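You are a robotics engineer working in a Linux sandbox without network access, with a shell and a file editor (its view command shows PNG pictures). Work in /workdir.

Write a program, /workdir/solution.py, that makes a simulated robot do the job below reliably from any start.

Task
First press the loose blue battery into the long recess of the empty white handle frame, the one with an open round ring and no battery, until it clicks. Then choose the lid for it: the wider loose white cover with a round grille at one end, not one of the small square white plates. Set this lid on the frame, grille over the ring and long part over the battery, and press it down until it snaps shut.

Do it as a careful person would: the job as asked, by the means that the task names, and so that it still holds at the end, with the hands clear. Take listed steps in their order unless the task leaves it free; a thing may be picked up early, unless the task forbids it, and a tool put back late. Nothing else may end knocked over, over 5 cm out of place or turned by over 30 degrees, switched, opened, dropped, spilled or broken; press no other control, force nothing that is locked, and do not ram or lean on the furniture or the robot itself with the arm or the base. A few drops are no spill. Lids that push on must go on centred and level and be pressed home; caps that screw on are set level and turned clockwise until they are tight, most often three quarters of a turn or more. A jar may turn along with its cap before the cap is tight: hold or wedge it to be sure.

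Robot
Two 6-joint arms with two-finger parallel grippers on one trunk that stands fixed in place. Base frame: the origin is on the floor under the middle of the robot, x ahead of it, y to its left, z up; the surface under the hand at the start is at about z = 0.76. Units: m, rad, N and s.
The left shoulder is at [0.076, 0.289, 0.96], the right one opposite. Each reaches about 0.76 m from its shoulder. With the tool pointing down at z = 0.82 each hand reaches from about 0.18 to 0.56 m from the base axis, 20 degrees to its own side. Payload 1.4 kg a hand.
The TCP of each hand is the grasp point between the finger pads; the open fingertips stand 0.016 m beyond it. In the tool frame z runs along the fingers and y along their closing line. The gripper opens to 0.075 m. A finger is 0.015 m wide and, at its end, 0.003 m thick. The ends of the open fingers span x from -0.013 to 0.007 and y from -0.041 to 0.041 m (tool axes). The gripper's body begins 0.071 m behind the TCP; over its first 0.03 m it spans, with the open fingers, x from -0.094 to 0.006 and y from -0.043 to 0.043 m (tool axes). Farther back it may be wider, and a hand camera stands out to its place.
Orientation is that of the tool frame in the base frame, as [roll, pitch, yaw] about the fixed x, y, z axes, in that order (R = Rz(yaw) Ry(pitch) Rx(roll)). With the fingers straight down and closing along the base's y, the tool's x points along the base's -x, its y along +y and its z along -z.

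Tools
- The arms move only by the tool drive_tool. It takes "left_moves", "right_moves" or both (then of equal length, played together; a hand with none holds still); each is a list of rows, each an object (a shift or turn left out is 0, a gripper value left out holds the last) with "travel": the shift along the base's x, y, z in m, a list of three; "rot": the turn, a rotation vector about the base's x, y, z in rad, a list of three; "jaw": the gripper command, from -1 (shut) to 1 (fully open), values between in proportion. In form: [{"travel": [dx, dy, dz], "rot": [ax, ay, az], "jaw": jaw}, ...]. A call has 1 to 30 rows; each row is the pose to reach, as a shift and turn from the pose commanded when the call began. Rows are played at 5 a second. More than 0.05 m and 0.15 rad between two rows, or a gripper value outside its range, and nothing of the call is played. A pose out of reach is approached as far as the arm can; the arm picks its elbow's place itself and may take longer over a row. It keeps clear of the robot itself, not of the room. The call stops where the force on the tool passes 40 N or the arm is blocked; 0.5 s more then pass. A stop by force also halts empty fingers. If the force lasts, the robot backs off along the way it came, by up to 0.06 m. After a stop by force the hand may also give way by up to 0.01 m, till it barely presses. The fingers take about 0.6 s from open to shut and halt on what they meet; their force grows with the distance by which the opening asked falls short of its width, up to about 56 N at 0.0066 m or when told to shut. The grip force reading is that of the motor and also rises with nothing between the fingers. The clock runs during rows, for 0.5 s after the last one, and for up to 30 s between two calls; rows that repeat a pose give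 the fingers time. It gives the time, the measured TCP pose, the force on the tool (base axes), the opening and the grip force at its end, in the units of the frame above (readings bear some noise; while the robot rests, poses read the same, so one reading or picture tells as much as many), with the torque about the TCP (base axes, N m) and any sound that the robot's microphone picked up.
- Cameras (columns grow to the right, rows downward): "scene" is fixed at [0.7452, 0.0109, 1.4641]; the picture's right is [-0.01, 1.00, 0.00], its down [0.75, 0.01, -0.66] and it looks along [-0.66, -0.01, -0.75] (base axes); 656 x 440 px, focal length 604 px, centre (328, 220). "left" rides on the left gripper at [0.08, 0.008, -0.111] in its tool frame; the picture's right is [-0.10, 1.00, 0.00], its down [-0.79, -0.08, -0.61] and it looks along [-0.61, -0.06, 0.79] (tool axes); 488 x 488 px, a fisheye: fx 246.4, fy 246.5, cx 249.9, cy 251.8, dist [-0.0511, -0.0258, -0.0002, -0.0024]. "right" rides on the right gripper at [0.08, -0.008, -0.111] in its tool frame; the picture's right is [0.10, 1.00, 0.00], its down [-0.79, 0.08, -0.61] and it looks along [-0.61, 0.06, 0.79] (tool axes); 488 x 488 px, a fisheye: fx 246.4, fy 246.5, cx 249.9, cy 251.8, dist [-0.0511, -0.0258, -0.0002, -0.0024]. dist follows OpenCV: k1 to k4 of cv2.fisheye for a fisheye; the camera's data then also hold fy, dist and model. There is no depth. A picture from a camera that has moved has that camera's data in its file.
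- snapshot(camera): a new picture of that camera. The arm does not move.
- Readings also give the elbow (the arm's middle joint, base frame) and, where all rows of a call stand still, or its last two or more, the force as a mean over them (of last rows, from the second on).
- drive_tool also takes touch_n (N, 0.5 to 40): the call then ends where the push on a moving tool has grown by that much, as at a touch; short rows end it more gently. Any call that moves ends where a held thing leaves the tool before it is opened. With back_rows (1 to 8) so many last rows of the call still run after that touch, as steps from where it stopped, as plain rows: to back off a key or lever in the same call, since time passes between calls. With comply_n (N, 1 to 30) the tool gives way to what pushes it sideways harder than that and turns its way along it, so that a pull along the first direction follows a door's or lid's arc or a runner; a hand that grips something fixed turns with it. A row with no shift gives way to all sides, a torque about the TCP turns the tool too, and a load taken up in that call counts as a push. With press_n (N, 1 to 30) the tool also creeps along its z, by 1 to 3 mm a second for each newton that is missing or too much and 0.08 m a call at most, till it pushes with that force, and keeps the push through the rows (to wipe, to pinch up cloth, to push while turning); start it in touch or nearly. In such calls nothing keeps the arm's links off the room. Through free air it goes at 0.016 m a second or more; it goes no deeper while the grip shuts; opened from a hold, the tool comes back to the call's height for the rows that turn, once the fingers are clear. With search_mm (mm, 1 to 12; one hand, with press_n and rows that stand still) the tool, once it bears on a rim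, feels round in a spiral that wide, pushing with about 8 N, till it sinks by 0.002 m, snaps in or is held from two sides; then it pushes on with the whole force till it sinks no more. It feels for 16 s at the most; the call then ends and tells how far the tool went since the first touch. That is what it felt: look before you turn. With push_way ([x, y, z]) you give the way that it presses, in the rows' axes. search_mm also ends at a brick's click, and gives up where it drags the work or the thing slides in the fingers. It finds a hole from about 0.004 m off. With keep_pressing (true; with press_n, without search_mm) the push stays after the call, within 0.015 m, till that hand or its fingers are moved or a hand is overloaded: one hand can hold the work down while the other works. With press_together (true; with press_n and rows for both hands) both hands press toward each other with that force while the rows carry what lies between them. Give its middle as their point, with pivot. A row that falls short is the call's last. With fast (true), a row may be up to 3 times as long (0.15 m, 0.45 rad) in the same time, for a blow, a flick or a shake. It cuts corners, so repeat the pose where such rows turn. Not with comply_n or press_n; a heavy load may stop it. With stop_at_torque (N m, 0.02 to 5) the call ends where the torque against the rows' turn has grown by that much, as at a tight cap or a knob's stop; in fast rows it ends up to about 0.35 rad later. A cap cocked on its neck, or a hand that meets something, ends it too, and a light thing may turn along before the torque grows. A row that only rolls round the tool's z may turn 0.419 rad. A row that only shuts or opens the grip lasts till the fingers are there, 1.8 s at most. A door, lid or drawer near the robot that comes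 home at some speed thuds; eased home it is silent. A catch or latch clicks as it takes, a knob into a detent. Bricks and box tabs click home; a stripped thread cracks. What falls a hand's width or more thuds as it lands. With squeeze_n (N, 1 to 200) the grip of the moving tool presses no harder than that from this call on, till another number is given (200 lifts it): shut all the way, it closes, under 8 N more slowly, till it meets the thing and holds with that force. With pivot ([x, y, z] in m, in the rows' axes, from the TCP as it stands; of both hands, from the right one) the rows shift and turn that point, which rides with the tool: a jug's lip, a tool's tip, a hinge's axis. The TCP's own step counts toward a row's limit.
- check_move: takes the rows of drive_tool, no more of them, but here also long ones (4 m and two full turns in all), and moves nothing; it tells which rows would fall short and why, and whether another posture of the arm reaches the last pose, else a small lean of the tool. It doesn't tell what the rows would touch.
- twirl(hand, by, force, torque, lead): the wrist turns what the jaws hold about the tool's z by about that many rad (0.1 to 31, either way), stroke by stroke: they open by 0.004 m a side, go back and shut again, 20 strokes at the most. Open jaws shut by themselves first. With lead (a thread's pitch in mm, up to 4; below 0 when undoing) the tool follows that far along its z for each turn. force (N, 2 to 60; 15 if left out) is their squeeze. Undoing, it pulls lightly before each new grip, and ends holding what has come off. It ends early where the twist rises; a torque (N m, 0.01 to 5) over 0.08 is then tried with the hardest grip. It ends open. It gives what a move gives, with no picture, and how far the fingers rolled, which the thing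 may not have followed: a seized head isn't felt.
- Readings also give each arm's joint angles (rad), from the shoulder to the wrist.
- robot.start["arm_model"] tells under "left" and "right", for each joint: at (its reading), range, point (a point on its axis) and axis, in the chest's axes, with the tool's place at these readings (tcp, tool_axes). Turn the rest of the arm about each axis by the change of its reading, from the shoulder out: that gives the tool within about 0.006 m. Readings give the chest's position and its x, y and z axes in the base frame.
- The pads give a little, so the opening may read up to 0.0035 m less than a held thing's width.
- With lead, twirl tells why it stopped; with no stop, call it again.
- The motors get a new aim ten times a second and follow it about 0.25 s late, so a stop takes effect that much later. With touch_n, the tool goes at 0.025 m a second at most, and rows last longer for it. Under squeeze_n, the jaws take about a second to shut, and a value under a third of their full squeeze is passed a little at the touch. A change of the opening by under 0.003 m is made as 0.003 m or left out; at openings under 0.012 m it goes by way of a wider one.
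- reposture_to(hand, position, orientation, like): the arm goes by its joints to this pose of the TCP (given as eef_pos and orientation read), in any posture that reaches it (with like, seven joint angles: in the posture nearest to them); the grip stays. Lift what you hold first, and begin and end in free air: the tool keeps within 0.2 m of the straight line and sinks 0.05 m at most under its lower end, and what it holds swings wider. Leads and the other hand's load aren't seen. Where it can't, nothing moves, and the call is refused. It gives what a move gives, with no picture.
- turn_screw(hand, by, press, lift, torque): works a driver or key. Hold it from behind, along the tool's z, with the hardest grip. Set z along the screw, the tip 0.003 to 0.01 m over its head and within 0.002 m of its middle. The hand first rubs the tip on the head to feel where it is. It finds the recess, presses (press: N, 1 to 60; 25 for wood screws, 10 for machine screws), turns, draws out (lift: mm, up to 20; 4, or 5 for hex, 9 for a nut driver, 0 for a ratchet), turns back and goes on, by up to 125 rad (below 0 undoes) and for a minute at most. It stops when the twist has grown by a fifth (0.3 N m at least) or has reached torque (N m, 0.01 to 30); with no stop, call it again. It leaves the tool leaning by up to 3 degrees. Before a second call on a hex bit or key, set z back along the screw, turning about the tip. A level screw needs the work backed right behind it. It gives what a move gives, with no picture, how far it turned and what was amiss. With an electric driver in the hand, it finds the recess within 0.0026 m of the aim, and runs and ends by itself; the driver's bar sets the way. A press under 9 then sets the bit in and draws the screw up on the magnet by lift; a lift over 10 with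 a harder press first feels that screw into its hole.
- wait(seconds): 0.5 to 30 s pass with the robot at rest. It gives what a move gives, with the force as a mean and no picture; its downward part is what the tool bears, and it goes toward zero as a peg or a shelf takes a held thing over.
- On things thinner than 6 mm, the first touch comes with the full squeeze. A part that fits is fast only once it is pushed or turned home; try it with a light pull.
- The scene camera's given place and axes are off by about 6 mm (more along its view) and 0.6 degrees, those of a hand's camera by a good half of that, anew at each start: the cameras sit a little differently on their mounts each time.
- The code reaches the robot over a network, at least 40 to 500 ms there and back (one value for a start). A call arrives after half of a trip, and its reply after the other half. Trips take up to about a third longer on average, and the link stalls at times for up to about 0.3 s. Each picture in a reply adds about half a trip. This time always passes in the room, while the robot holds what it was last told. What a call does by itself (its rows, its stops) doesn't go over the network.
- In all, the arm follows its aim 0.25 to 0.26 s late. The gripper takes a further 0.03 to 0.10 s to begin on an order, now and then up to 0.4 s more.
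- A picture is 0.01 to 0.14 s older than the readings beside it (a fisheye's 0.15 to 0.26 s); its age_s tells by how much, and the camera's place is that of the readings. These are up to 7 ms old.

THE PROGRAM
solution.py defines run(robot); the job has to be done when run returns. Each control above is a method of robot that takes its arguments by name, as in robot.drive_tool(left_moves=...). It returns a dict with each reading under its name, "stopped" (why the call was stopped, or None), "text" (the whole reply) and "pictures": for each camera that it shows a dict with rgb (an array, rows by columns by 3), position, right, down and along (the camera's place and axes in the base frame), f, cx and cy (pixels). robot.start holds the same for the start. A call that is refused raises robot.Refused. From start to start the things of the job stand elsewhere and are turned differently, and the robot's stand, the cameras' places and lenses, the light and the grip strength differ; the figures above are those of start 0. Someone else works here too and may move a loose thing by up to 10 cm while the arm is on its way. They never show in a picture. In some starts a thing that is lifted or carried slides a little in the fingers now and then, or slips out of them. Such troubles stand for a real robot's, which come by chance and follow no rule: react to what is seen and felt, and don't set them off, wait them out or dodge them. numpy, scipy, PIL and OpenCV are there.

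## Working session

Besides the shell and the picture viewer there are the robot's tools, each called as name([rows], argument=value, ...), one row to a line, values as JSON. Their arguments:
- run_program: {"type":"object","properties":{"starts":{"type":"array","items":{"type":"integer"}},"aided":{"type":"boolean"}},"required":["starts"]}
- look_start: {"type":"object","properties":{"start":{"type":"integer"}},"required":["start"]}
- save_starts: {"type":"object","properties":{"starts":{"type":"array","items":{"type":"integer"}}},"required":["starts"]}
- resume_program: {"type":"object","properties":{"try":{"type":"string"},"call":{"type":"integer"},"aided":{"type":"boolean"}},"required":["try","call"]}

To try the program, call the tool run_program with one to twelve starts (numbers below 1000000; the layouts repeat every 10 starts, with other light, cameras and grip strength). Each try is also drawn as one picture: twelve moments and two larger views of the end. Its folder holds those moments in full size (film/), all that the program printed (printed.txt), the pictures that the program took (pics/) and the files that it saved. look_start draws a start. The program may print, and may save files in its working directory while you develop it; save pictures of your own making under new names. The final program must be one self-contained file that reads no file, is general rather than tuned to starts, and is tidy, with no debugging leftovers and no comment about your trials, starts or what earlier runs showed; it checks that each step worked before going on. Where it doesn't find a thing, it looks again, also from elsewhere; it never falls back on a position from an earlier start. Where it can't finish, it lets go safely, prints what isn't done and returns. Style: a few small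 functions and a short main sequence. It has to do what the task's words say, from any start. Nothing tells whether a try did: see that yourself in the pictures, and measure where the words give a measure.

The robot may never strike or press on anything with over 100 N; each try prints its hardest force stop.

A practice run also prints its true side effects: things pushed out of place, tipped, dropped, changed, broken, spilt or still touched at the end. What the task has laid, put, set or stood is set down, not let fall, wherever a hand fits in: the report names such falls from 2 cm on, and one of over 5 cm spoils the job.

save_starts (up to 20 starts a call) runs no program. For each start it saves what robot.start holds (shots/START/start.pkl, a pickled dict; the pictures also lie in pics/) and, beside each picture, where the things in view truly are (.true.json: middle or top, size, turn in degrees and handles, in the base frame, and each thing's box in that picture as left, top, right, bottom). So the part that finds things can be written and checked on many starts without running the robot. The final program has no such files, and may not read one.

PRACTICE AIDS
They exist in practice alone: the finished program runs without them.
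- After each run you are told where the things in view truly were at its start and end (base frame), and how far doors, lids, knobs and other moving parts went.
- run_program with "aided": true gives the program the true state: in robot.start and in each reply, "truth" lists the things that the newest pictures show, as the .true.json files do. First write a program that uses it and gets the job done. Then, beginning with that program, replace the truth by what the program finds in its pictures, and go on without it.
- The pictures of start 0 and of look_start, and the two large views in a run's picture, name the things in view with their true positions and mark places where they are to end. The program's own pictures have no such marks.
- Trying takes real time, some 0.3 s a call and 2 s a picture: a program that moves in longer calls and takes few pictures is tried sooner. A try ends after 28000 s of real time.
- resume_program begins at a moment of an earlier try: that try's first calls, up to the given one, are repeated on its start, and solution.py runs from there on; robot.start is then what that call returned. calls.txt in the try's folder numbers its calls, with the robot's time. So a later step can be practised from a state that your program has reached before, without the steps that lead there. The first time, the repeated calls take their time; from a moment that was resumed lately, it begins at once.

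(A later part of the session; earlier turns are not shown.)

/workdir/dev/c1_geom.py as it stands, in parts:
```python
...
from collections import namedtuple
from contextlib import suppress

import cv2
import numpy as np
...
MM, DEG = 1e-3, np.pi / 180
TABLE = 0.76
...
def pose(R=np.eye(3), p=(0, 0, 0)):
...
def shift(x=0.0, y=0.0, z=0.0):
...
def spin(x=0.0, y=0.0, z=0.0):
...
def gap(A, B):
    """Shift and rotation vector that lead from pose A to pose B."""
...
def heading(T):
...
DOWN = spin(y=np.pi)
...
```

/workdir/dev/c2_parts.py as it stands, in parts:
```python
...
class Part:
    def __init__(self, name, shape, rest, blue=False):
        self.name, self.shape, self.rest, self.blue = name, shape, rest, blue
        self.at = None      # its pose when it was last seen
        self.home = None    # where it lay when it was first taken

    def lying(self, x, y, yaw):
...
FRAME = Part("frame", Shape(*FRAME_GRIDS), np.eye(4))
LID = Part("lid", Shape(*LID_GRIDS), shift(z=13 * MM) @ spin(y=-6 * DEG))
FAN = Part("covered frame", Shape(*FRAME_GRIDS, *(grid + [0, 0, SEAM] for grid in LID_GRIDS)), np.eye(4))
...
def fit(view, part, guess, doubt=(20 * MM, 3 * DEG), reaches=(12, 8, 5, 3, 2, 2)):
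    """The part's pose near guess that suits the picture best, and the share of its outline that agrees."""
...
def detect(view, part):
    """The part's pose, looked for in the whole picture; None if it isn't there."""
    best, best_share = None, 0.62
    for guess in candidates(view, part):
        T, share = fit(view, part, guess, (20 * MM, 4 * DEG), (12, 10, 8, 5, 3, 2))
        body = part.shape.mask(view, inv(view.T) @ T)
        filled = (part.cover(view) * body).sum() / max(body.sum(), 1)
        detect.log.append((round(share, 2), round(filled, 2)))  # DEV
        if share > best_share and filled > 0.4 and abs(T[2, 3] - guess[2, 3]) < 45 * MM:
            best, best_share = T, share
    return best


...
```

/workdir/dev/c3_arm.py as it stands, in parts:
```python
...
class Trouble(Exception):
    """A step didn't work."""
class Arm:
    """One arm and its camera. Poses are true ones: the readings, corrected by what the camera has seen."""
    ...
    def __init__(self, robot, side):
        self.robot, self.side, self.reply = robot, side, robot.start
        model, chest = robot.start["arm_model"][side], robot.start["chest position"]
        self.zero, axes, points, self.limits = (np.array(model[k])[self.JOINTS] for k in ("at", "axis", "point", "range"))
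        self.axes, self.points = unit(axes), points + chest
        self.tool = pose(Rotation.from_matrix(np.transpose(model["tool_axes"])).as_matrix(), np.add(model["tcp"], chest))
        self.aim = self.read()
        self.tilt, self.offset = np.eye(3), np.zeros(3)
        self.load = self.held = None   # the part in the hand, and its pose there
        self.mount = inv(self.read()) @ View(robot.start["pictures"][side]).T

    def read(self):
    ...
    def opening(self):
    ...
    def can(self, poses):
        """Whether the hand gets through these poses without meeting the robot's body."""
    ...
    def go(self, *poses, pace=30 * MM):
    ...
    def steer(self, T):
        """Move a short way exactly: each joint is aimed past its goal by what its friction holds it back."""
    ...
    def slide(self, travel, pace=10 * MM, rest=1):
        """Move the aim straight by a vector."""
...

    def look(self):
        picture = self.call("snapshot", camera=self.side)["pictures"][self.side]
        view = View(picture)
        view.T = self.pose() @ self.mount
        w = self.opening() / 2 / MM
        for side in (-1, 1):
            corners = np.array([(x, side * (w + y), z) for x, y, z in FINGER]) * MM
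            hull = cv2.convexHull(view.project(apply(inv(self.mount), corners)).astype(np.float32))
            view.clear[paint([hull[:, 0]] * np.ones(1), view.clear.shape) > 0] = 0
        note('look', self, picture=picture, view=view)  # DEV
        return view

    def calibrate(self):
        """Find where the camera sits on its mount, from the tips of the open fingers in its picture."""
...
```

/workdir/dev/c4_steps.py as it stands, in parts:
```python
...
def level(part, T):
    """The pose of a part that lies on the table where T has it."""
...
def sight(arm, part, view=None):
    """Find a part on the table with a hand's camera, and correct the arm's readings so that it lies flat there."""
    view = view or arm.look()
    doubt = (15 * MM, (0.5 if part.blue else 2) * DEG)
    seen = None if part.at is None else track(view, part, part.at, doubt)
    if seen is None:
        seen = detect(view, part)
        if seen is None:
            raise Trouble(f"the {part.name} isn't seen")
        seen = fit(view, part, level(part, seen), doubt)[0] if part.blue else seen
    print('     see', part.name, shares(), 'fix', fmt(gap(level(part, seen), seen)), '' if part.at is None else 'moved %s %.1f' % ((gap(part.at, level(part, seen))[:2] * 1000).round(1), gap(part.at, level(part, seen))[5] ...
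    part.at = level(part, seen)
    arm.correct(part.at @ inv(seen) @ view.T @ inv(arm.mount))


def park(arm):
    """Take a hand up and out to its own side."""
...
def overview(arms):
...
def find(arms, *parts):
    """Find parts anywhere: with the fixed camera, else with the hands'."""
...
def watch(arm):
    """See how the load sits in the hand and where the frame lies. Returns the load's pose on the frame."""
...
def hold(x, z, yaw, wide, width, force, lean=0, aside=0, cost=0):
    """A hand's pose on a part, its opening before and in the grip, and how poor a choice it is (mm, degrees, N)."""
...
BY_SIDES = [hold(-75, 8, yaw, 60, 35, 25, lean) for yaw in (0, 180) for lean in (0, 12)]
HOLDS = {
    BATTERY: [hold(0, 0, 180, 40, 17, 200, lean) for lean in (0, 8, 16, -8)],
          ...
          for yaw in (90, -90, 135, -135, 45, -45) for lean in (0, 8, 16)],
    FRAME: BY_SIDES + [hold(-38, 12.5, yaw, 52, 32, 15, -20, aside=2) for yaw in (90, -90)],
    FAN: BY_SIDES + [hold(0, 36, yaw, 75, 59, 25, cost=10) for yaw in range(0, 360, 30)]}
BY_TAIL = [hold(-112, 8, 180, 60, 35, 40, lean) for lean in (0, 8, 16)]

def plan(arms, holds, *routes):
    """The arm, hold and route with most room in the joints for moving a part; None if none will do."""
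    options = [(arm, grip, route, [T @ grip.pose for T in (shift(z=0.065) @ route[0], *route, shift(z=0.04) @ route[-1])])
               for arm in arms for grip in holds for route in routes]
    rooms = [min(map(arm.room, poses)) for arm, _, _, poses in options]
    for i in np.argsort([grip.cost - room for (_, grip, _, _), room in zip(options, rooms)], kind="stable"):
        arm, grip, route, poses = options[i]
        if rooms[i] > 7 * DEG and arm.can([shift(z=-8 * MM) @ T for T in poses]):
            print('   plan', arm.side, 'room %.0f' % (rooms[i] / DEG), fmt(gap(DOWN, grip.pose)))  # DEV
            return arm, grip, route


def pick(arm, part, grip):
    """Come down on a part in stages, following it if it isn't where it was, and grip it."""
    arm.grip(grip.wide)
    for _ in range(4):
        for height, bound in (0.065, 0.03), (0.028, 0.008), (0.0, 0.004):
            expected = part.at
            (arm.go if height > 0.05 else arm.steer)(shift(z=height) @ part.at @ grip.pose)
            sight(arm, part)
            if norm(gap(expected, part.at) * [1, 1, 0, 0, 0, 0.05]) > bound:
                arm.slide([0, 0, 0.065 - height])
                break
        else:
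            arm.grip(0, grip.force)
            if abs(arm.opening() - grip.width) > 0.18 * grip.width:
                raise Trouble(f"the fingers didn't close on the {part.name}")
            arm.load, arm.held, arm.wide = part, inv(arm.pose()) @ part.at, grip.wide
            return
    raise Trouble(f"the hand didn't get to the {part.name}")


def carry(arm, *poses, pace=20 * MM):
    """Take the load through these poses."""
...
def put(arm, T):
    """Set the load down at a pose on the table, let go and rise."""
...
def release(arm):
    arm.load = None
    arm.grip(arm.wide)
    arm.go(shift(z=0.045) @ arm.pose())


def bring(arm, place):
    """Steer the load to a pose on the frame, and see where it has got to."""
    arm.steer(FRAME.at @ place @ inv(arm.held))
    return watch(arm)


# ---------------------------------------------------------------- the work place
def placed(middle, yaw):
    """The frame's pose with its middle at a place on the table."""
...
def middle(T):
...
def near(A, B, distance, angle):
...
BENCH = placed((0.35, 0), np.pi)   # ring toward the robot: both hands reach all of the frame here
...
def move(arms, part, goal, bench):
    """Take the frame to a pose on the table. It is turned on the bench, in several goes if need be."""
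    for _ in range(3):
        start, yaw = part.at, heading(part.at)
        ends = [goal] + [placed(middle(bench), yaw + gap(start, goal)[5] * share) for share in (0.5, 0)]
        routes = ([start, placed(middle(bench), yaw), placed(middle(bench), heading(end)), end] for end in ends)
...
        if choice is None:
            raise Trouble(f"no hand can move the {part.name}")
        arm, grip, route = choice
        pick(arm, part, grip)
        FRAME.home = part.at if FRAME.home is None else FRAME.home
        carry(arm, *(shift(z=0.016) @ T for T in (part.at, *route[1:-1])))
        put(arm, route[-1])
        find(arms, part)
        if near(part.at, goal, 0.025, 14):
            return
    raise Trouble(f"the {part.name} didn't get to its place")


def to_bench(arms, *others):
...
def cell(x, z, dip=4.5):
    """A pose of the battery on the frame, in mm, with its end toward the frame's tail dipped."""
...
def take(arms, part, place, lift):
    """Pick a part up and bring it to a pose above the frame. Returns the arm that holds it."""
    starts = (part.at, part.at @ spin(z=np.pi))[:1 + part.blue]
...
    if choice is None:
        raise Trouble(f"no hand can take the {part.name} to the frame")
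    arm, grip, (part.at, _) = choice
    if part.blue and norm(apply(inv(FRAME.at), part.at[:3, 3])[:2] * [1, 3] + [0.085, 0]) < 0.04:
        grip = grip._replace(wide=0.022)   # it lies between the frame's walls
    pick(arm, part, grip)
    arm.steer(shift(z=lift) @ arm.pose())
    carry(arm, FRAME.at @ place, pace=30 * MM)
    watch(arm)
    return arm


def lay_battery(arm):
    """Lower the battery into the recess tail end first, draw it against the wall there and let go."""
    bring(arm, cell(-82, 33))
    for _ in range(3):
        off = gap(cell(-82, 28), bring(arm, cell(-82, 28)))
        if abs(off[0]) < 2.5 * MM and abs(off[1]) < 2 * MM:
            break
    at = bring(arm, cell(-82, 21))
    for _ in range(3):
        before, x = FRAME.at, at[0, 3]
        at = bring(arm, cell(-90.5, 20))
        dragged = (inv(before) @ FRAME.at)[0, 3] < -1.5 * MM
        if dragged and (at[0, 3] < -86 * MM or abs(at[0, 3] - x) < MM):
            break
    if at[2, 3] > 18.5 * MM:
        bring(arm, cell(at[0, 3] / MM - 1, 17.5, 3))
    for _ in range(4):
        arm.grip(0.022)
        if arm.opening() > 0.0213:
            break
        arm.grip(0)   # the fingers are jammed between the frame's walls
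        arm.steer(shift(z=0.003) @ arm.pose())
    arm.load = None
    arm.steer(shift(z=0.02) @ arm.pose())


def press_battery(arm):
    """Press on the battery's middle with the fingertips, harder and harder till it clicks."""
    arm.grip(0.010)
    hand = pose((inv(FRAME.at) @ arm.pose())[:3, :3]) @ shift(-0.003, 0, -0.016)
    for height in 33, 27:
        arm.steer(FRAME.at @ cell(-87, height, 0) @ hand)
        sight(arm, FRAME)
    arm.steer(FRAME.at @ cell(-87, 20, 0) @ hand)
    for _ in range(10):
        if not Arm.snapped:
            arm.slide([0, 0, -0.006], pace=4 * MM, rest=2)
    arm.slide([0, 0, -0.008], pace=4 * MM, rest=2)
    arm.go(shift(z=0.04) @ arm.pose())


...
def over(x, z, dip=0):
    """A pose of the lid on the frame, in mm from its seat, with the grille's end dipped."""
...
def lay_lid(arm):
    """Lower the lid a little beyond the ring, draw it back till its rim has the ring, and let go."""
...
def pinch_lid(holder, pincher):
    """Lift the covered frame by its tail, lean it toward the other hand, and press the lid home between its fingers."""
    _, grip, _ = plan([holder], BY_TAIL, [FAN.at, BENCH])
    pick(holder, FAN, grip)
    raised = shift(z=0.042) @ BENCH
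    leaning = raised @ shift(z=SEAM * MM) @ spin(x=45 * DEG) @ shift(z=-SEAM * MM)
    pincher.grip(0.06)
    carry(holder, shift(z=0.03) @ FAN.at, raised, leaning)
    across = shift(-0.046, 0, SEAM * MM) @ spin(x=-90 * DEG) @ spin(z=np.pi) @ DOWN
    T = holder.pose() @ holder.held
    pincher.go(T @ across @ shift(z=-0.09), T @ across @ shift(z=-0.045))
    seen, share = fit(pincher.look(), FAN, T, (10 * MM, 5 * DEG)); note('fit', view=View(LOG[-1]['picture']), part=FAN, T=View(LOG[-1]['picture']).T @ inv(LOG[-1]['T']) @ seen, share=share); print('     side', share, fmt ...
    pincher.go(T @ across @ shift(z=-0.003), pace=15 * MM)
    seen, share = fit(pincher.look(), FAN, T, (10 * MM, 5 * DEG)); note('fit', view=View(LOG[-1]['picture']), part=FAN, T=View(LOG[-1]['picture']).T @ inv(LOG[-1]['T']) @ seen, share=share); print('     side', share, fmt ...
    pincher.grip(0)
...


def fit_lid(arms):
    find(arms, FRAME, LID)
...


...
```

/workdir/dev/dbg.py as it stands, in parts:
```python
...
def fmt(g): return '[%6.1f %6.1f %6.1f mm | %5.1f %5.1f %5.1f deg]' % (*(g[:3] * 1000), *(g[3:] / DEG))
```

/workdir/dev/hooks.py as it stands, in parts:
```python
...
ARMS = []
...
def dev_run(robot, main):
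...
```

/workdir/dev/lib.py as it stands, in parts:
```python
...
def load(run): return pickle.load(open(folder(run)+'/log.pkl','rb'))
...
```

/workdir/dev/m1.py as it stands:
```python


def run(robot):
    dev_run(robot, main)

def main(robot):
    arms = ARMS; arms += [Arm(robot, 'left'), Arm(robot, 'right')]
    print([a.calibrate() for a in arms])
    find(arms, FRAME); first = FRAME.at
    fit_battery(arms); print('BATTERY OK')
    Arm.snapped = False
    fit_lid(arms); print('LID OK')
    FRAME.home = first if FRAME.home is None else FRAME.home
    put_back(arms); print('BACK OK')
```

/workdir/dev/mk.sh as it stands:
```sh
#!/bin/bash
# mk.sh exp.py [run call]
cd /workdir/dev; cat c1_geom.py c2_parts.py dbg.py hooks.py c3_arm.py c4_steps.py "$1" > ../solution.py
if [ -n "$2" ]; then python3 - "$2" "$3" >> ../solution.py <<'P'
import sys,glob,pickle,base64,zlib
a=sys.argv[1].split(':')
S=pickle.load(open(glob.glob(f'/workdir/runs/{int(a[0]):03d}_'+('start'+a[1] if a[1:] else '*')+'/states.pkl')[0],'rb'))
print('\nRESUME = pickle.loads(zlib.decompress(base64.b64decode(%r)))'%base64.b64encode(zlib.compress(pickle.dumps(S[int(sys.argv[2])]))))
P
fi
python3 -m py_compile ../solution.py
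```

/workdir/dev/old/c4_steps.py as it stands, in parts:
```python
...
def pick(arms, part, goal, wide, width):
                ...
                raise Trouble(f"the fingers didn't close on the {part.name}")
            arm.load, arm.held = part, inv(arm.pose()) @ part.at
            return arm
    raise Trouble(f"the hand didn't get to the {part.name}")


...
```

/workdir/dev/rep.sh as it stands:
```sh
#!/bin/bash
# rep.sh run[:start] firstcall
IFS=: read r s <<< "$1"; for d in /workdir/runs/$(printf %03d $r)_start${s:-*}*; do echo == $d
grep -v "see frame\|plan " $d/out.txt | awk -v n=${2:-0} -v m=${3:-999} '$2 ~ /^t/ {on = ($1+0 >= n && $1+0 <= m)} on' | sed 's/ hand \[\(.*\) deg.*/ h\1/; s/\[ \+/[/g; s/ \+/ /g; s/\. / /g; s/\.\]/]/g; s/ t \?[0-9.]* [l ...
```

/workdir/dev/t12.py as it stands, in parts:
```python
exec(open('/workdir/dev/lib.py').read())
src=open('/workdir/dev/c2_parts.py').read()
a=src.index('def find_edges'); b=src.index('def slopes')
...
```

View /workdir/pics/m0.png

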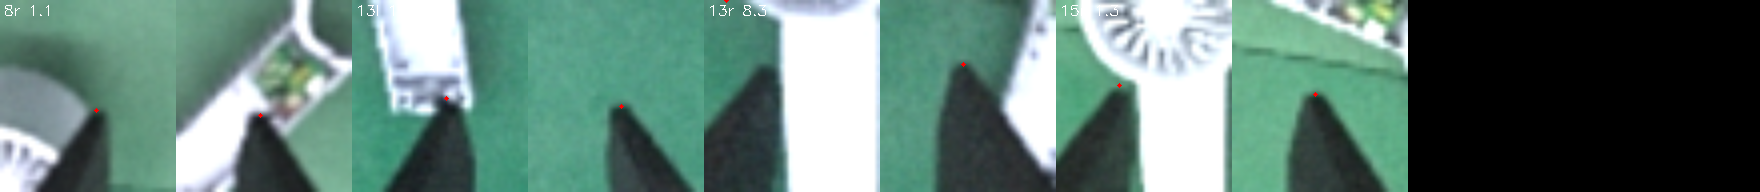

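```bash
cd /workdir; python3 - <<'E'
p='dev/c2_parts.py'; s=open(p).read()
s=s.replace("best, best_share = None, 0.62","best, best_share = None, 0.72")
s=s.replace('''        self.home = None    # where it lay when it was first taken
''','''        self.home = None    # where it lay when it was first touched

    def touch(self):
        self.home = self.at if self.home is None else self.home
''')
open(p,'w').write(s)

p='dev/c3_arm.py'; s=open(p).read()
s=s.replace('''        self.load = self.held = None   # the part in the hand, and its pose there
''','''        self.load = self.held = None   # the part in the hand, and its pose there
        self.wide = self.opening()     # how far the fingers open to let go
''')
s=s.replace('''    def look(self):''','''    def open(self, width=None):
        self.wide, self.load = width or self.wide, None
        self.grip(self.wide)

    def look(self):''')
open(p,'w').write(s)

p='dev/c4_steps.py'; s=open(p).read()
s=s.replace('''        seen = fit(view, part, level(part, seen), doubt)[0] if part.blue else seen
''','''        if part.blue:   # either end may be its head
            flip = part.at is not None and seen[:3, 0] @ part.at[:3, 0] < 0
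            seen = fit(view, part, level(part, seen @ spin(z=np.pi * flip)), doubt)[0]
''')
s=s.replace("    arm.grip(grip.wide)\n","    arm.open(grip.wide)\n")
s=s.replace('''            arm.load, arm.held, arm.wide = part, inv(arm.pose()) @ part.at, grip.wide
''','''            arm.load, arm.held = part, inv(arm.pose()) @ part.at
''')
s=s.replace('''            arm.grip(0, grip.force)
            if abs''','''            part.touch()
            arm.grip(0, grip.force)
            if abs''')
s=s.replace("        FRAME.home = part.at if FRAME.home is None else FRAME.home\n","")
s=s.replace('''    arm.load = None
    arm.grip(arm.wide)
    arm.go(shift(z=0.045) @ arm.pose())
''','''    arm.open()
    arm.go(arm.pose() @ shift(z=-0.05))
''')
s=s.replace('''    arm.load = None
    arm.steer(shift(z=0.02) @ arm.pose())
''','''    arm.steer(shift(z=0.02) @ arm.pose())
''').replace("        arm.grip(0.022)\n","        arm.open(0.022)\n").replace("    arm.grip(0.010)\n","    arm.open(0.010)\n")
s=s.replace('''    bring(arm, cell(-82, 33))
''','''    bring(arm, cell(-82, 33))
    FRAME.touch()
''')
s=s.replace("hold(-38, 12.5, yaw, 52, 32, 15, -20, aside=2)","hold(-38, 11.5, yaw, 52, 33, 20, -20, aside=2)")
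s=s.replace('''HOLDS = {''','''BY_DRUM = [hold(0, 36, yaw, 75, 59, 25, cost=10) for yaw in range(0, 360, 30)]
HOLDS = {''').replace("    FAN: BY_SIDES + [hold(0, 36, yaw, 75, 59, 25, cost=10) for yaw in range(0, 360, 30)]}","    FAN: BY_SIDES + BY_DRUM}")
s=s.replace('''            return arm, grip, route

''','''            return arm, grip, route
    raise Trouble("no hand can make the move")

''',1).replace("for moving a part; None if none will do.","for moving a part.")
s=s.replace('''        routes = ([start, placed(middle(bench), yaw), placed(middle(bench), heading(end)), end] for end in ends)
        choice = next(filter(None, (plan(arms, HOLDS[part], route) for route in routes)), None)
        if choice is None:
            raise Trouble(f"no hand can move the {part.name}")
        arm, grip, route = choice
''','''        routes = ([start, placed(middle(bench), yaw), placed(middle(bench), heading(end)), end] for end in ends)
        arm, grip, route = plan(arms, HOLDS[part], *routes, in_order=True)
''')
s=s.replace("def plan(arms, holds, *routes):","def plan(arms, holds, *routes, in_order=False):")
old=s[s.index("    options = [(arm, grip, route"):s.index('    raise Trouble("no hand can make the move")')]
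new='''    options = []
    for (rank, route), arm, grip in product(enumerate(routes), arms, holds):
        poses = [T @ grip.pose for T in (shift(z=0.065) @ route[0], *route, shift(z=0.04) @ route[-1])]
        room = min(map(arm.room, poses))
        if room > 7 * DEG:
            options.append((rank * in_order + grip.cost - room, arm, grip, route, poses))
    for cost, arm, grip, route, poses in sorted(options, key=lambda option: option[0]):
        if arm.can([shift(z=-8 * MM) @ T for T in poses]):
            print('   plan', arm.side, 'cost %.0f' % (cost / DEG), fmt(gap(DOWN, grip.pose)))  # DEV
            return arm, grip, route
'''
s=s.replace(old,new)
s=s.replace('''    choice = plan(arms, HOLDS[part], *([start, FRAME.at @ place] for start in starts))
    if choice is None:
        raise Trouble(f"no hand can take the {part.name} to the frame")
    arm, grip, (part.at, _) = choice
''','''    arm, grip, (part.at, _) = plan(arms, HOLDS[part], *([start, FRAME.at @ place] for start in starts))
''')
s=s.replace("    pincher.grip(0.06)\n    carry","    pincher.open(0.06)\n    carry").replace('''    pincher.grip(0.06)
    pincher.go(pincher.pose() @ shift(z=-0.09))
''','''    release(pincher)
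''')
s=s[:s.index("def fit_lid(arms):")]+'''def lift_lid(arms):
    """Take the loose lid off the frame again. Returns the arm that holds it."""
    find(arms, FAN)
    arm, grip, _ = plan(arms, BY_DRUM, [FAN.at])
    pick(arm, FAN, grip)
    FRAME.at, arm.load, arm.held = FAN.at, LID, arm.held @ over(0, 0)
    arm.steer(shift(z=0.032) @ arm.pose())
    watch(arm)
    return arm


def fit_lid(arms):
    if FAN.at is not None and detect(overview(arms), FRAME) is None:
        arm = lift_lid(arms)
    else:
        find(arms, FRAME, LID)
        to_bench(arms, LID)
        arm = take(arms, LID, over(12, 32, 2), 0.036)
    lay_lid(arm)
    find(arms, FAN)
    pinch_lid(*arms)
    if not Arm.snapped:
        raise Trouble("the lid didn't snap")


def put_back(arms):
    find(arms, FAN)
    if not near(FAN.at, FRAME.home, 0.025, 14):
        move(arms, FAN, FRAME.home, BENCH)


# ---------------------------------------------------------------- the job

def prepare(arms):
    """Take the hands aside and calibrate their cameras where nothing lies behind the fingertips."""
    for arm in arms:
        park(arm)
        for _ in range(3):
            if arm.calibrate():
                break
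            print('     calibration again')  # DEV
            arm.slide([0.02, -0.03 * np.sign(arm.points[0, 1]), 0])


def let_go(arms, failures):
    """Set down whatever is held and take the hands away, the empty one first."""
    for arm in sorted(arms, key=lambda arm: arm.load is not None):
        with suppress(*failures):
            if arm.load and arm.opening() > 0.008:
                arm.go(shift(z=0.015) @ arm.pose())
                carry(arm, shift(z=0.03) @ arm.load.at)
                put(arm, arm.load.at)
        for step in release, park:
            with suppress(*failures):
                if arm.pose()[2, 3] < TABLE + 0.15:
                    step(arm)


def achieve(arms, step, failures):
    """Try a step till it has worked: till it ends well, or its snap has been heard."""
    Arm.snapped = False
    for _ in range(5):
        try:
            step(arms)
            return True
        except failures as trouble:
            print(f"Trouble: {trouble}.")
            import traceback, sys; traceback.print_exc(file=sys.stdout) if not isinstance(trouble, Trouble) else None  # DEV
            let_go(arms, failures)
            if Arm.snapped:
                return True
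    return False
'''
s=s.replace('''        arm.steer(FRAME.at @ place @ inv(arm.held))
    release(arm)
''','''        arm.steer(FRAME.at @ place @ inv(arm.held))
    FAN.at = FRAME.at
    release(arm)
''')
open(p,'w').write(s)
p='dev/c1_geom.py'; s=open(p).read()
s=s.replace("from contextlib import suppress\n","from contextlib import suppress\nfrom itertools import product\n")
open(p,'w').write(s)
open('dev/m1.py','w').write('''

def main(robot):
    arms = ARMS; arms += [Arm(robot, 'left'), Arm(robot, 'right')]
    for step in prepare, fit_battery, fit_lid, put_back:
        if not achieve(arms, step, (Trouble, robot.Refused)):
            return print('NOT DONE', step.__name__)
        print('OK', step.__name__)
''')
E
bash dev/mk.sh m1.py
```

```text
(no output)
```

run_program(starts=[22,13,10], aided=true)

```text
start 22: the program crashed; ended at 0 s after 0 calls; force stops 0; side effects: none; picture: runs/051_start22/film.png
truly, at the start (base frame, m): handle frame middle [0.217, -0.07, 0.771], turned 9.0 degrees; rear shell middle [0.387, -0.15, 0.779], turned 90.0 degrees; battery cell middle [0.335, 0.22, 0.769], turned 90.0 degrees; screw tray middle [0.619, 0.078, 0.773], turned 94.0 degrees; screw tray middle [0.638, 0.165, 0.773], turned 96.0 degrees; fan rotor middle [0.588, -0.372, 0.793], turned to 0.0 degrees (shut 0.0, open 360.0); motor housing middle [0.588, -0.372, 0.773], turned -135.0 degrees; driver bit middle [0.623, 0.365, 0.778], turned to 0.0 degrees (shut 0.0, open 360.0)
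truly, at the end (base frame, m): handle frame middle [0.217, -0.07, 0.771], turned 9.0 degrees; rear shell middle [0.387, -0.15, 0.779], turned 90.0 degrees; battery cell middle [0.335, 0.22, 0.769], turned 90.0 degrees; screw tray middle [0.619, 0.078, 0.773], turned 94.0 degrees; screw tray middle [0.638, 0.165, 0.773], turned 96.0 degrees; fan rotor middle [0.588, -0.372, 0.793], turned to 0.0 degrees (shut 0.0, open 360.0); motor housing middle [0.588, -0.372, 0.773], turned -135.0 degrees; driver bit middle [0.623, 0.365, 0.778], turned to 0.0 degrees (shut 0.0, open 360.0)
truly, parts that move: fan rotor turns from 0 (shut) to 360 (open) degrees: 0 at the start, 0 to 0 on the way, 0 at the end; driver bit turns from 0 (shut) to 360 (open) degrees: 0 at the start, 0 to 0 on the way, 0 at the end
Traceback (most recent call last):
KeyError: 'run'

start 13: the program crashed; ended at 0 s after 0 calls; force stops 0; side effects: none; picture: runs/051_start13/film.png
truly, at the start (base frame, m): handle frame middle [0.369, 0.003, 0.771], turned 90.0 degrees; rear shell middle [0.387, -0.2, 0.779], turned 90.0 degrees; battery cell middle [0.335, 0.17, 0.769], turned 90.0 degrees; screw tray middle [0.619, 0.028, 0.773], turned 94.0 degrees; screw tray middle [0.638, 0.115, 0.773], turned 96.0 degrees; driver bit middle [0.623, 0.315, 0.778], turned to 0.0 degrees (shut 0.0, open 360.0); vane wheel middle [0.438, 0.47, 0.783], turned to 0.0 degrees (shut 0.0, open 360.0); fan rotor middle [0.588, -0.422, 0.793], turned to 0.0 degrees (shut 0.0, open 360.0); motor housing middle [0.588, -0.422, 0.773], turned -135.0 degrees
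truly, at the end (base frame, m): handle frame middle [0.369, 0.003, 0.771], turned 90.0 degrees; rear shell middle [0.387, -0.2, 0.779], turned 90.0 degrees; battery cell middle [0.335, 0.17, 0.769], turned 90.0 degrees; screw tray middle [0.619, 0.028, 0.773], turned 94.0 degrees; screw tray middle [0.638, 0.115, 0.773], turned 96.0 degrees; driver bit middle [0.623, 0.315, 0.778], turned to 0.0 degrees (shut 0.0, open 360.0); vane wheel middle [0.438, 0.47, 0.783], turned to 0.0 degrees (shut 0.0, open 360.0); fan rotor middle [0.588, -0.422, 0.793], turned to 0.0 degrees (shut 0.0, open 360.0); motor housing middle [0.588, -0.422, 0.773], turned -135.0 degrees
truly, parts that move: driver bit turns from 0 (shut) to 360 (open) degrees: 0 at the start, 0 to 0 on the way, 0 at the end; vane wheel turns from 0 (shut) to 360 (open) degrees: 0 at the start, 0 to 0 on the way, 0 at the end; fan rotor turns from 0 (shut) to 360 (open) degrees: 0 at the start, 0 to 0 on the way, 0 at the end
Traceback (most recent call last):
KeyError: 'run'

start 10: the program crashed; ended at 0 s after 0 calls; force stops 0; side effects: none; picture: runs/051_start10/film.png
truly, at the start (base frame, m): handle frame middle [0.338, -0.043, 0.771], turned -103.0 degrees; rear shell middle [0.387, -0.2, 0.779], turned 90.0 degrees; battery cell middle [0.335, 0.17, 0.769], turned 90.0 degrees; screw tray middle [0.619, 0.028, 0.773], turned 94.0 degrees; screw tray middle [0.638, 0.115, 0.773], turned 96.0 degrees; driver bit middle [0.623, 0.315, 0.778], turned to 0.0 degrees (shut 0.0, open 360.0); vane wheel middle [0.438, 0.47, 0.783], turned to 0.0 degrees (shut 0.0, open 360.0); fan rotor middle [0.588, -0.422, 0.793], turned to 0.0 degrees (shut 0.0, open 360.0); motor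 housing middle [0.588, -0.422, 0.773], turned -135.0 degrees
truly, at the end (base frame, m): handle frame middle [0.338, -0.043, 0.771], turned -103.0 degrees; rear shell middle [0.387, -0.2, 0.779], turned 90.0 degrees; battery cell middle [0.335, 0.17, 0.769], turned 90.0 degrees; screw tray middle [0.619, 0.028, 0.773], turned 94.0 degrees; screw tray middle [0.638, 0.115, 0.773], turned 96.0 degrees; driver bit middle [0.623, 0.315, 0.778], turned to 0.0 degrees (shut 0.0, open 360.0); vane wheel middle [0.438, 0.47, 0.783], turned to 0.0 degrees (shut 0.0, open 360.0); fan rotor middle [0.588, -0.422, 0.793], turned to 0.0 degrees (shut 0.0, open 360.0); motor housing middle [0.588, -0.422, 0.773], turned -135.0 degrees
truly, parts that move: driver bit turns from 0 (shut) to 360 (open) degrees: 0 at the start, 0 to 0 on the way, 0 at the end; vane wheel turns from 0 (shut) to 360 (open) degrees: 0 at the start, 0 to 0 on the way, 0 at the end; fan rotor turns from 0 (shut) to 360 (open) degrees: 0 at the start, 0 to 0 on the way, 0 at the end
Traceback (most recent call last):
KeyError: 'run'
```

```bash
cd /workdir; cat >> dev/hooks.py <<'E'
def run(robot): dev_run(robot, main)
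E
bash dev/mk.sh m1.py; python3 -c "
import runpy; g=runpy.run_path('solution.py'); print(g['run'], g['main'])"; python3 -m pyflakes solution.py 2>&1 | head
```

```text
<function run at 0x7fc5ed665c60> <function main at 0x7fc5ed6705e0>
python3.13: No module named pyflakes
```

run_program(starts=[22,13,10], aided=true)

```text
start 22: the program ran to its end; ended at 247 s after 160 calls; force stops 0; side effects: none; picture: runs/052_start22/film.png
truly, at the start (base frame, m): handle frame middle [0.217, -0.07, 0.771], turned 9.0 degrees; rear shell middle [0.387, -0.15, 0.779], turned 90.0 degrees; battery cell middle [0.335, 0.22, 0.769], turned 90.0 degrees; screw tray middle [0.619, 0.078, 0.773], turned 94.0 degrees; screw tray middle [0.638, 0.165, 0.773], turned 96.0 degrees; fan rotor middle [0.588, -0.372, 0.793], turned to 0.0 degrees (shut 0.0, open 360.0); motor housing middle [0.588, -0.372, 0.773], turned -135.0 degrees; driver bit middle [0.623, 0.365, 0.778], turned to 0.0 degrees (shut 0.0, open 360.0)
truly, at the end (base frame, m): handle frame middle [0.351, 0.003, 0.771], turned 89.0 degrees; fan rotor middle [0.588, -0.372, 0.793], turned to 0.0 degrees (shut 0.0, open 360.0); air speed tester middle [0.496, 0.558, 0.778], turned 90.0 degrees; motor housing middle [0.588, -0.372, 0.773], turned -135.0 degrees; driver bit middle [0.623, 0.365, 0.778], turned to 0.0 degrees (shut 0.0, open 360.0); rear shell middle [0.349, 0.003, 0.784], turned 89.0 degrees; cooling plate middle [0.669, -0.401, 0.762], turned 82.0 degrees; screw tray middle [0.638, 0.165, 0.773], turned 96.0 degrees
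truly, parts that move: fan rotor turns from 0 (shut) to 360 (open) degrees: 0 at the start, 0 to 0 on the way, 0 at the end; driver bit turns from 0 (shut) to 360 (open) degrees: 0 at the start, 0 to 0 on the way, 0 at the end; vane wheel turns from 0 (shut) to 360 (open) degrees: 0 at the start, 0 to 0 on the way, 0 at the end; fan rotor turns from 0 (shut) to 360 (open) degrees: 0 at the start, 0 to 0 on the way, 0 at the end; fan rotor turns from 0 (shut) to 360 (open) degrees: 0 at the start, 0 to 0 on the way, 0 at the end; driver lever turns from 0 (shut) to 7 (open) degrees: -0 at the start, -0 to -0 on the way, -0 at the end; fan button slides from 0 (shut) to 1 (open) mm: -0 at the start, -0 to -0 on the way, -0 at the end
OK prepare
OK fit_battery
Trouble: the left arm was stopped: stopped in row 5 (left hand): the held thing left the tool; the commanded pose is now the measured one.
Trouble: the frame isn't seen.
Trouble: the frame isn't seen.
Trouble: the frame isn't seen.
Trouble: the frame isn't seen.
NOT DONE fit_lid

start 13: the program ran to its end; ended at 187 s after 121 calls; force stops 0; side effects: none; picture: runs/052_start13/film.png
truly, at the start (base frame, m): handle frame middle [0.369, 0.003, 0.771], turned 90.0 degrees; rear shell middle [0.387, -0.2, 0.779], turned 90.0 degrees; battery cell middle [0.335, 0.17, 0.769], turned 90.0 degrees; screw tray middle [0.619, 0.028, 0.773], turned 94.0 degrees; screw tray middle [0.638, 0.115, 0.773], turned 96.0 degrees; driver bit middle [0.623, 0.315, 0.778], turned to 0.0 degrees (shut 0.0, open 360.0); vane wheel middle [0.438, 0.47, 0.783], turned to 0.0 degrees (shut 0.0, open 360.0); fan rotor middle [0.588, -0.422, 0.793], turned to 0.0 degrees (shut 0.0, open 360.0); motor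 housing middle [0.588, -0.422, 0.773], turned -135.0 degrees
truly, at the end (base frame, m): handle frame middle [0.355, -0.004, 0.771], turned 96.0 degrees; motor plug middle [0.535, -0.379, 0.763], turned -130.0 degrees; air speed tester middle [0.497, 0.508, 0.778], turned 90.0 degrees; motor lead middle [0.555, -0.392, 0.775]; fan rotor middle [0.588, -0.422, 0.793], turned to 0.0 degrees (shut 0.0, open 360.0); motor housing middle [0.588, -0.422, 0.773], turned -135.0 degrees; rear shell middle [0.354, -0.004, 0.784], turned 96.0 degrees; driver bit middle [0.623, 0.315, 0.778], turned to 0.0 degrees (shut 0.0, open 360.0); cell charger cord middle [0.484, 0.7, 0.769]
truly, parts that move: driver bit turns from 0 (shut) to 360 (open) degrees: 0 at the start, 0 to 0 on the way, 0 at the end; vane wheel turns from 0 (shut) to 360 (open) degrees: 0 at the start, 0 to 0 on the way, 0 at the end; fan rotor turns from 0 (shut) to 360 (open) degrees: 0 at the start, 0 to 0 on the way, 0 at the end; fan button slides from 0 (shut) to 1 (open) mm: -0 at the start, -0 to -0 on the way, -0 at the end; fan rotor turns from 0 (shut) to 360 (open) degrees: 0 at the start, 0 to 0 on the way, 0 at the end; fan rotor turns from 0 (shut) to 360 (open) degrees: 0 at the start, 0 to 0 on the way, 0 at the end; driver lever turns from 0 (shut) to 7 (open) degrees: -0 at the start, -0 to -0 on the way, -0 at the end
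OK prepare
OK fit_battery
Trouble: the right hand doesn't reach [ 0.553 -0.114  0.833].
OK fit_lid
OK put_back

start 10: the program ran to its end; ended at 424 s after 230 calls; force stops 0; side effects: none; picture: runs/052_start10/film.png
truly, at the start (base frame, m): handle frame middle [0.338, -0.043, 0.771], turned -103.0 degrees; rear shell middle [0.387, -0.2, 0.779], turned 90.0 degrees; battery cell middle [0.335, 0.17, 0.769], turned 90.0 degrees; screw tray middle [0.619, 0.028, 0.773], turned 94.0 degrees; screw tray middle [0.638, 0.115, 0.773], turned 96.0 degrees; driver bit middle [0.623, 0.315, 0.778], turned to 0.0 degrees (shut 0.0, open 360.0); vane wheel middle [0.438, 0.47, 0.783], turned to 0.0 degrees (shut 0.0, open 360.0); fan rotor middle [0.588, -0.422, 0.793], turned to 0.0 degrees (shut 0.0, open 360.0); motor housing middle [0.588, -0.422, 0.773], turned -135.0 degrees
truly, at the end (base frame, m): handle frame middle [0.352, -0.022, 0.771], turned 91.0 degrees; rear shell middle [0.342, -0.02, 0.788], turned 89.0 degrees; battery cell middle [0.387, -0.021, 0.771], turned 91.0 degrees; screw tray middle [0.619, 0.028, 0.773], turned 94.0 degrees; fan rotor middle [0.588, -0.422, 0.793], turned to 0.0 degrees (shut 0.0, open 360.0); screw tray middle [0.638, 0.115, 0.773], turned 96.0 degrees; motor housing middle [0.588, -0.422, 0.773], turned -135.0 degrees; cooling plate middle [0.669, -0.451, 0.762], turned 82.0 degrees
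truly, parts that move: driver bit turns from 0 (shut) to 360 (open) degrees: 0 at the start, 0 to 0 on the way, 0 at the end; vane wheel turns from 0 (shut) to 360 (open) degrees: 0 at the start, 0 to 0 on the way, 0 at the end; fan rotor turns from 0 (shut) to 360 (open) degrees: 0 at the start, 0 to 0 on the way, 0 at the end; fan rotor turns from 0 (shut) to 360 (open) degrees: 0 at the start, 0 to 0 on the way, 0 at the end; fan rotor turns from 0 (shut) to 360 (open) degrees: 0 at the start, 0 to 0 on the way, 0 at the end; driver lever turns from 0 (shut) to 7 (open) degrees: -0 at the start, -0 to -0 on the way, -0 at the end; fan button slides from 0 (shut) to 1 (open) mm: -0 at the start, -0 to -0 on the way, -0 at the end
OK prepare
OK fit_battery
Trouble: the lid didn't snap.
Trouble: the frame isn't seen.
Trouble: the left hand doesn't reach [ 0.524 -0.115  0.841].
Trouble: the covered frame isn't seen.
Trouble: the covered frame isn't seen.
NOT DONE fit_lid
```

```bash
cd /workdir; sed -i 's/np.float64(\([-0-9.]*\))/\1/g' runs/052*/out.txt; sed -i 's/detect.log.append((round(share, 2), round(filled, 2)))/detect.log.append((round(float(share), 2), round(float(filled), 2)))/' dev/c2_parts.py; NOB=1 bash dev/rep.sh 52:22 75 135
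```

```text
== /workdir/runs/052_start22

 75 off[2 -2 12] F[-2 3 3] w9.9 F[305 -3] 179
 76 off[2 -1 17] F[-3 1 6] w9.9 F[306 -4] 179
 77 off[2 -2 20] F[0 1 7] w9.9 F[306 -4] 179
 78 off[2 -2 23] F[-1 2 9] w9.9 ['heard: snap'] F[306 -4] 179
 79 off[2 -2 31] F[-2 2 12] w9.9 F[306 -4] 179
 80 off[-2 3 -8] F[4 -3 -2] w9.9 F[306 -4] 179
OK fit_battery
 81 off[-2 -0 -3] F[-0 -1 -2] w9.9 F[306 -4] 179
 find frame [(0.1, 0.48), (0.96, 0.58), (0.28, 0.75)] [0.306 -0.008]
 find lid [(0.99, 0.83), (0.27, 0.51), (0.63, 0.07)] [0.337 -0.156]
 84 off[-1 1 -1] F[-0 1 -1] w75.0 F[306 -4] 179
 85 off[-2 -3 1] F[-3 -2 -0] w75.0 F[306 -4] 179
 see lid l0.97 #20 fix [-0.4 0.1 -2.2 | 0.1 2.1 -0.0] moved [-4.6 7.6] 1.0
 87 off[1 -1 3] F[-0 -1 1] w75.0 F[306 -4] 179
 see lid l0.98 #21 fix [0.0 -0.1 0.3 | -0.4 -0.2 0.0] moved [-1.3 1.4] 0.0
 89 off[2 1 3] F[-0 -1 2] w75.0 F[306 -4] 179
 see lid l0.98 #22 fix [0.0 -0.0 -0.3 | -0.0 -0.1 0.0] moved [-0.6 0.3] -0.1
 91 off[2 0 3] F[-1 -0 1] w54.8 F[306 -4] 179
 92 off[-2 -2 -6] F[-0 0 -2] w54.6 F[306 -4] 179
 93 off[-0 1 1] F[-2 -1 2] w58.5 F[306 -4] 179 r[-42.6 5.2 57 ] y-2 t1 z31 rel [7.4 5.0 46.9 | -1.7 0.6 -0.6] h 0.4 0.3 33.1 | 0.4 0.8 -90.1
 95 off[-1 -1 2] F[-2 -5 0] w59.0 F[306 -4] 179 r[-36.5 -0.7 49 ] y-1 t3 z21 rel [12.2 0.2 38.1 | -0.3 1.8 0.2] h 0.2 -0.0 33.0 | 1.0 1.1 -89.9
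 97 off[0 -0 4] F[-0 -1 0] w59.0 F[306 -4] 179 r[-36.5 -1.7 47 ] y-1 t3 z18 rel [12.2 -0.5 37.2 | 0.1 1.4 0.2] h 0.1 0.4 33.3 | 0.8 0.6 -89.8
 99 off[2 2 5] F[0 0 2] w59.0 F[306 -4] 179 r[-36.5 -0.7 36 ] y-1 t3 z7 rel [12.5 1.0 28.7 | -0.6 1.6 -0.1] h 0.2 0.3 33.2 | 1.1 0.9 -89.7
101 off[-2 0 2] F[-4 -3 0] w59.0 F[306 -3] 179 r[-41.5 -0.8 30 ] y-1 t4 z0
102 off[0 2 9] F[-2 -1 3] w59.0 F[306 -3] 179 r[-42.5 -0.8 29 ] y-1 t4 z-1
103 off[-5 0 6] F[-3 -3 4] w59.0 F[306 -2] 178 r[-48.5 -0.9 28 ] y0 t4 z-1
104 off[-2 0 11] F[-3 -1 3] w59.0 F[305 -2] 177 r[-50.4 -1.9 28 ] y1 t4 z-1
105 off[1 0 8] F[-2 -2 3] w74.8 F[305 -2] 177 r[-50.4 -1.9 28 ] y1 t3 z-1
106 off[-1 -2 -5] F[2 2 -3] w74.8 F[305 -2] 177 r[-50.4 -0.9 27 ] y1 t3 z-2
107 off[-2 -1 -2] F[-4 2 -1] w74.8 F[305 -2] 177 r[-50.4 -0.9 27 ] y1 t3 z-2
 find covered frame [(0.97, 0.86), (0.35, 0.53), (0.98, 0.86)] [0.309 -0.006]
110 off[-1 -1 -2] F[0 0 -0] w60.1 F[305 -2] 177 r[-50.4 -0.9 27 ] y1 t3 z-2
111 off[-1 -0 4] F[-6 5 -0] w60.1 F[305 -2] 177
 see covered frame c0.77 #27 fix [1.1 -0.4 0.9 | -0.9 -2.5 -0.0] moved [-4.7 13 ] -0.1
113 off[-3 -2 -5] F[4 -4 -1] w60.1 F[305 -2] 177 r[-50.4 -0.9 27 ] y1 t3 z-2
 see covered frame c0.99 #28 fix [0.1 0.2 -2.5 | 0.5 -0.3 0.0] moved [3.6 0 ] 0.2
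115 off[1 -3 6] F[0 0 2] w60.1 F[305 -2] 177 r[-50.4 -0.9 27 ] y1 t3 z-2
 see covered frame c1.00 #29 fix [0.0 -0.0 -0.6 | -0.0 -0.0 -0.0] moved [1 -0.8] 0.0
117 off[0 -3 4] F[2 -2 2] w33.4 F[305 -2] 179 r[-50.5 0 24 ] y0 t1 z-1
118 off[-1 -1 -1] F[-1 0 -1] w59.8 F[305 -2] 179 r[-50.5 0 24 ] y0 t1 z-1
119 off[-2 -3 -4] F[-1 0 -1] w0.0 ['stopped in row 5 (left hand): the held thing left the tool F[300 4] 179 r[-49.5 0 24 ] y0 t0 z-1
121 off[-0 -0 0] F[-1 0 1] w60.1 F[300 4] 179 r[-49.5 0 24 ] y0 t0 z-1
122 off[-1 4 -8] F[1 0 -3] w60.1 F[300 4] 179 r[-49.5 0 24 ] y0 t0 z-1
123 off[-1 -0 -3] F[-3 -1 -3] w60.1 F[300 4] 179 r[-49.5 0 24 ] y0 t0 z-1
 find frame [(0.18, 0.52), (0.26, 0.67), (0.76, 0.9)] [0.433 0 ]
 find lid [(0.98, 0.88), (0.26, 0.5), (0.96, 0.87)] [0.301 -0 ]
127 off[-1 -0 -2] F[-1 -0 -2] w60.1 F[300 4] 179 r[-49.5 0 24 ] y0 t0 z-1
128 off[0 1 3] F[-5 5 0] w60.1 F[300 4] 179 r[-49.5 0 24 ] y0 t0 z-1
130 off[0 1 3] F[-4 5 -0] w60.1 F[300 4] 179 r[-49.5 0 24 ] y0 t0 z-1
131 off[-1 2 -9] F[-1 -0 -2] w60.1 F[300 4] 179 r[-49.5 0 24 ] y0 t0 z-1
132 off[-1 0 -2] F[1 -0 -0] w60.1 F[300 4] 179 r[-49.5 0 24 ] y0 t0 z-1
 find frame [(0.17, 0.53), (0.26, 0.68), (0.74, 0.9)] [0.433 0.001]
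 find lid [(0.98, 0.88), (0.25, 0.5), (0.96, 0.87)] [0.301 -0 ]
```

```bash
cd /workdir; NOB=1 bash dev/rep.sh 52:13 78 135; grep -n "Trouble\|OK" runs/052_start10/out.txt
```

```text
== /workdir/runs/052_start13

 78 off[-4 -2 -5] F[0 0 -1] w54.7 F[321 5] 179
 79 off[-2 -0 0] F[-2 -3 0] w54.7 F[321 5] 179 r[-58.8 15.9 56 ] y-1 t1 z30 rel [-7.1 10.6 41.7 | -6.1 -1.1 1.3] h 1.2 4.2 36.4 | -5.0 -1.1 -91.8
 81 off[-0 -2 2] F[1 0 -1] w59.0 F[321 5] 179 r[-39.6 7.2 56 ] y-3 t8 z23 rel [10.2 6.5 43.0 | 3.3 4.1 -1.4] h -0.0 3.4 33.4 | -5.7 -5.9 -90.2
 83 off[-1 -1 -3] F[-0 1 -1] w59.0 F[321 5] 179 r[-36.5 0.3 45 ] y-1 t4 z16 rel [13.0 1.4 35.6 | 0.7 1.0 0.7] h 0.0 3.3 32.7 | -6.4 -6.7 -90.2
 85 off[2 2 4] F[1 0 2] w59.0 F[321 5] 179 r[-38.5 1.2 35 ] y-2 t5 z5 rel [11.0 0.4 24.1 | -1.1 2.1 -0.6] h -0.6 3.9 33.6 | -5.2 -6.8 -89.6
 87 off[-3 1 2] F[-4 -3 0] w59.0 F[321 5] 179 r[-41.5 -0.8 33 ] y-1 t5 z3
 88 off[-2 2 5] F[-1 -2 1] w59.0 F[321 6] 179 r[-42.5 -0.8 30 ] y-1 t5 z0
 89 off[-3 1 3] F[-3 -3 1] w59.0 F[321 5] 179 r[-49.5 -1 29 ] y-1 t5 z-1
 90 off[-1 1 7] F[-3 -3 3] w59.0 F[321 6] 178 r[-50.5 -1 27 ] y0 t4 z0
 91 off[-1 1 7] F[-3 -3 2] w74.9 F[321 6] 178 r[-50.5 0 24 ] y0 t0 z-1
 92 off[-3 -3 -7] F[-0 0 -2] w74.9 F[321 6] 178 r[-50.5 0 24 ] y0 t0 z-1
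 93 off[1 1 -2] F[2 2 -0] w74.9 F[321 6] 178 r[-50.5 0 24 ] y0 t0 z-1
 find covered frame [(0.94, 0.92), (0.3, 0.52), (0.34, 0.2)] [0.337 0.01 ]
 96 off[1 1 -1] F[-0 -1 -1] w59.8 F[321 6] 178 r[-50.5 0 24 ] y0 t0 z-1
 97 off[1 3 3] F[-5 4 0] w59.8 F[321 6] 178
 see covered frame c0.94 #26 fix [-0.2 0.4 -1.9 | 0.8 0.5 -0.0] moved [-17.3 6.8] -3.9
 99 off[2 0 5] F[1 -0 1] w59.8 F[321 6] 178
 see covered frame c0.97 #27 fix [-0.0 -0.1 1.2 | -0.2 0.1 0.0] moved [-0.9 -2.5] -0.1
101 off[3 0 8] F[-1 0 2] w59.8 F[321 6] 178
 see covered frame c0.97 #28 fix [0.0 -0.1 0.3 | -0.2 -0.0 -0.0] moved [-0.5 -0.6] 0.1
103 off[2 -0 7] F[1 -0 2] w33.5 F[321 7] 177
104 off[2 1 -1] F[-0 -0 -0] w59.8 F[321 7] 177
105 off[-2 3 -8] F[2 -2 -2] w33.5 F[299 -8] -172
106 off[-2 -0 4] F[-3 -1 1] w59.8 F[299 -8] -172
 side 0.1511275908781318 [6.4 10.1 10.3 | 2.9 -3.0 1.0]
108 off[-2 -1 3] F[-2 -2 2] w59.8 F[299 -8] -172 r[-51.8 -9.1 60 ] y0 t43 z16
 side 0.222795089833685 [5.8 8.8 9.7 | 1.7 -1.2 6.6]
110 off[-0 8 11] F[-4 -0 2] w24.5 ['heard: snap'] F[300 -9] -171
111 off[-0 3 5] F[-1 -0 2] w59.8 F[301 -8] -171
112 off[-0 3 -4] F[3 2 -2] w59.8 F[301 -8] -171
113 off[0 3 2] F[-2 2 -2] w59.8 F[301 -8] -171
114 off[-1 1 0] F[-4 4 -1] w33.5 F[302 -7] -174
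115 off[2 -1 2] F[-1 1 0] w33.5 F[305 -9] -174
116 off[3 -3 12] F[1 0 4] w33.5 F[304 -9] -174
117 off[3 -3 11] F[-0 1 3] w60.5 F[304 -9] -174
118 off[-2 4 -7] F[-0 2 -2] w60.5 F[304 -9] -174
OK fit_lid
119 off[-1 -1 -4] F[0 -1 -2] w60.5 F[304 -9] -174 r[-50.5 -0.1 24 ] y0 t0 z-1
 find covered frame [(0.95, 0.92), (0.34, 0.51), (0.32, 0.2)] [0.321 -0.004]
OK put_back

3:OK prepare
89:OK fit_battery
149:Trouble: the lid didn't snap.
169:Trouble: the frame isn't seen.
194:Trouble: the left hand doesn't reach [ 0.524 -0.115  0.841].
243:Trouble: the covered frame isn't seen.
251:Trouble: the covered frame isn't seen.
```

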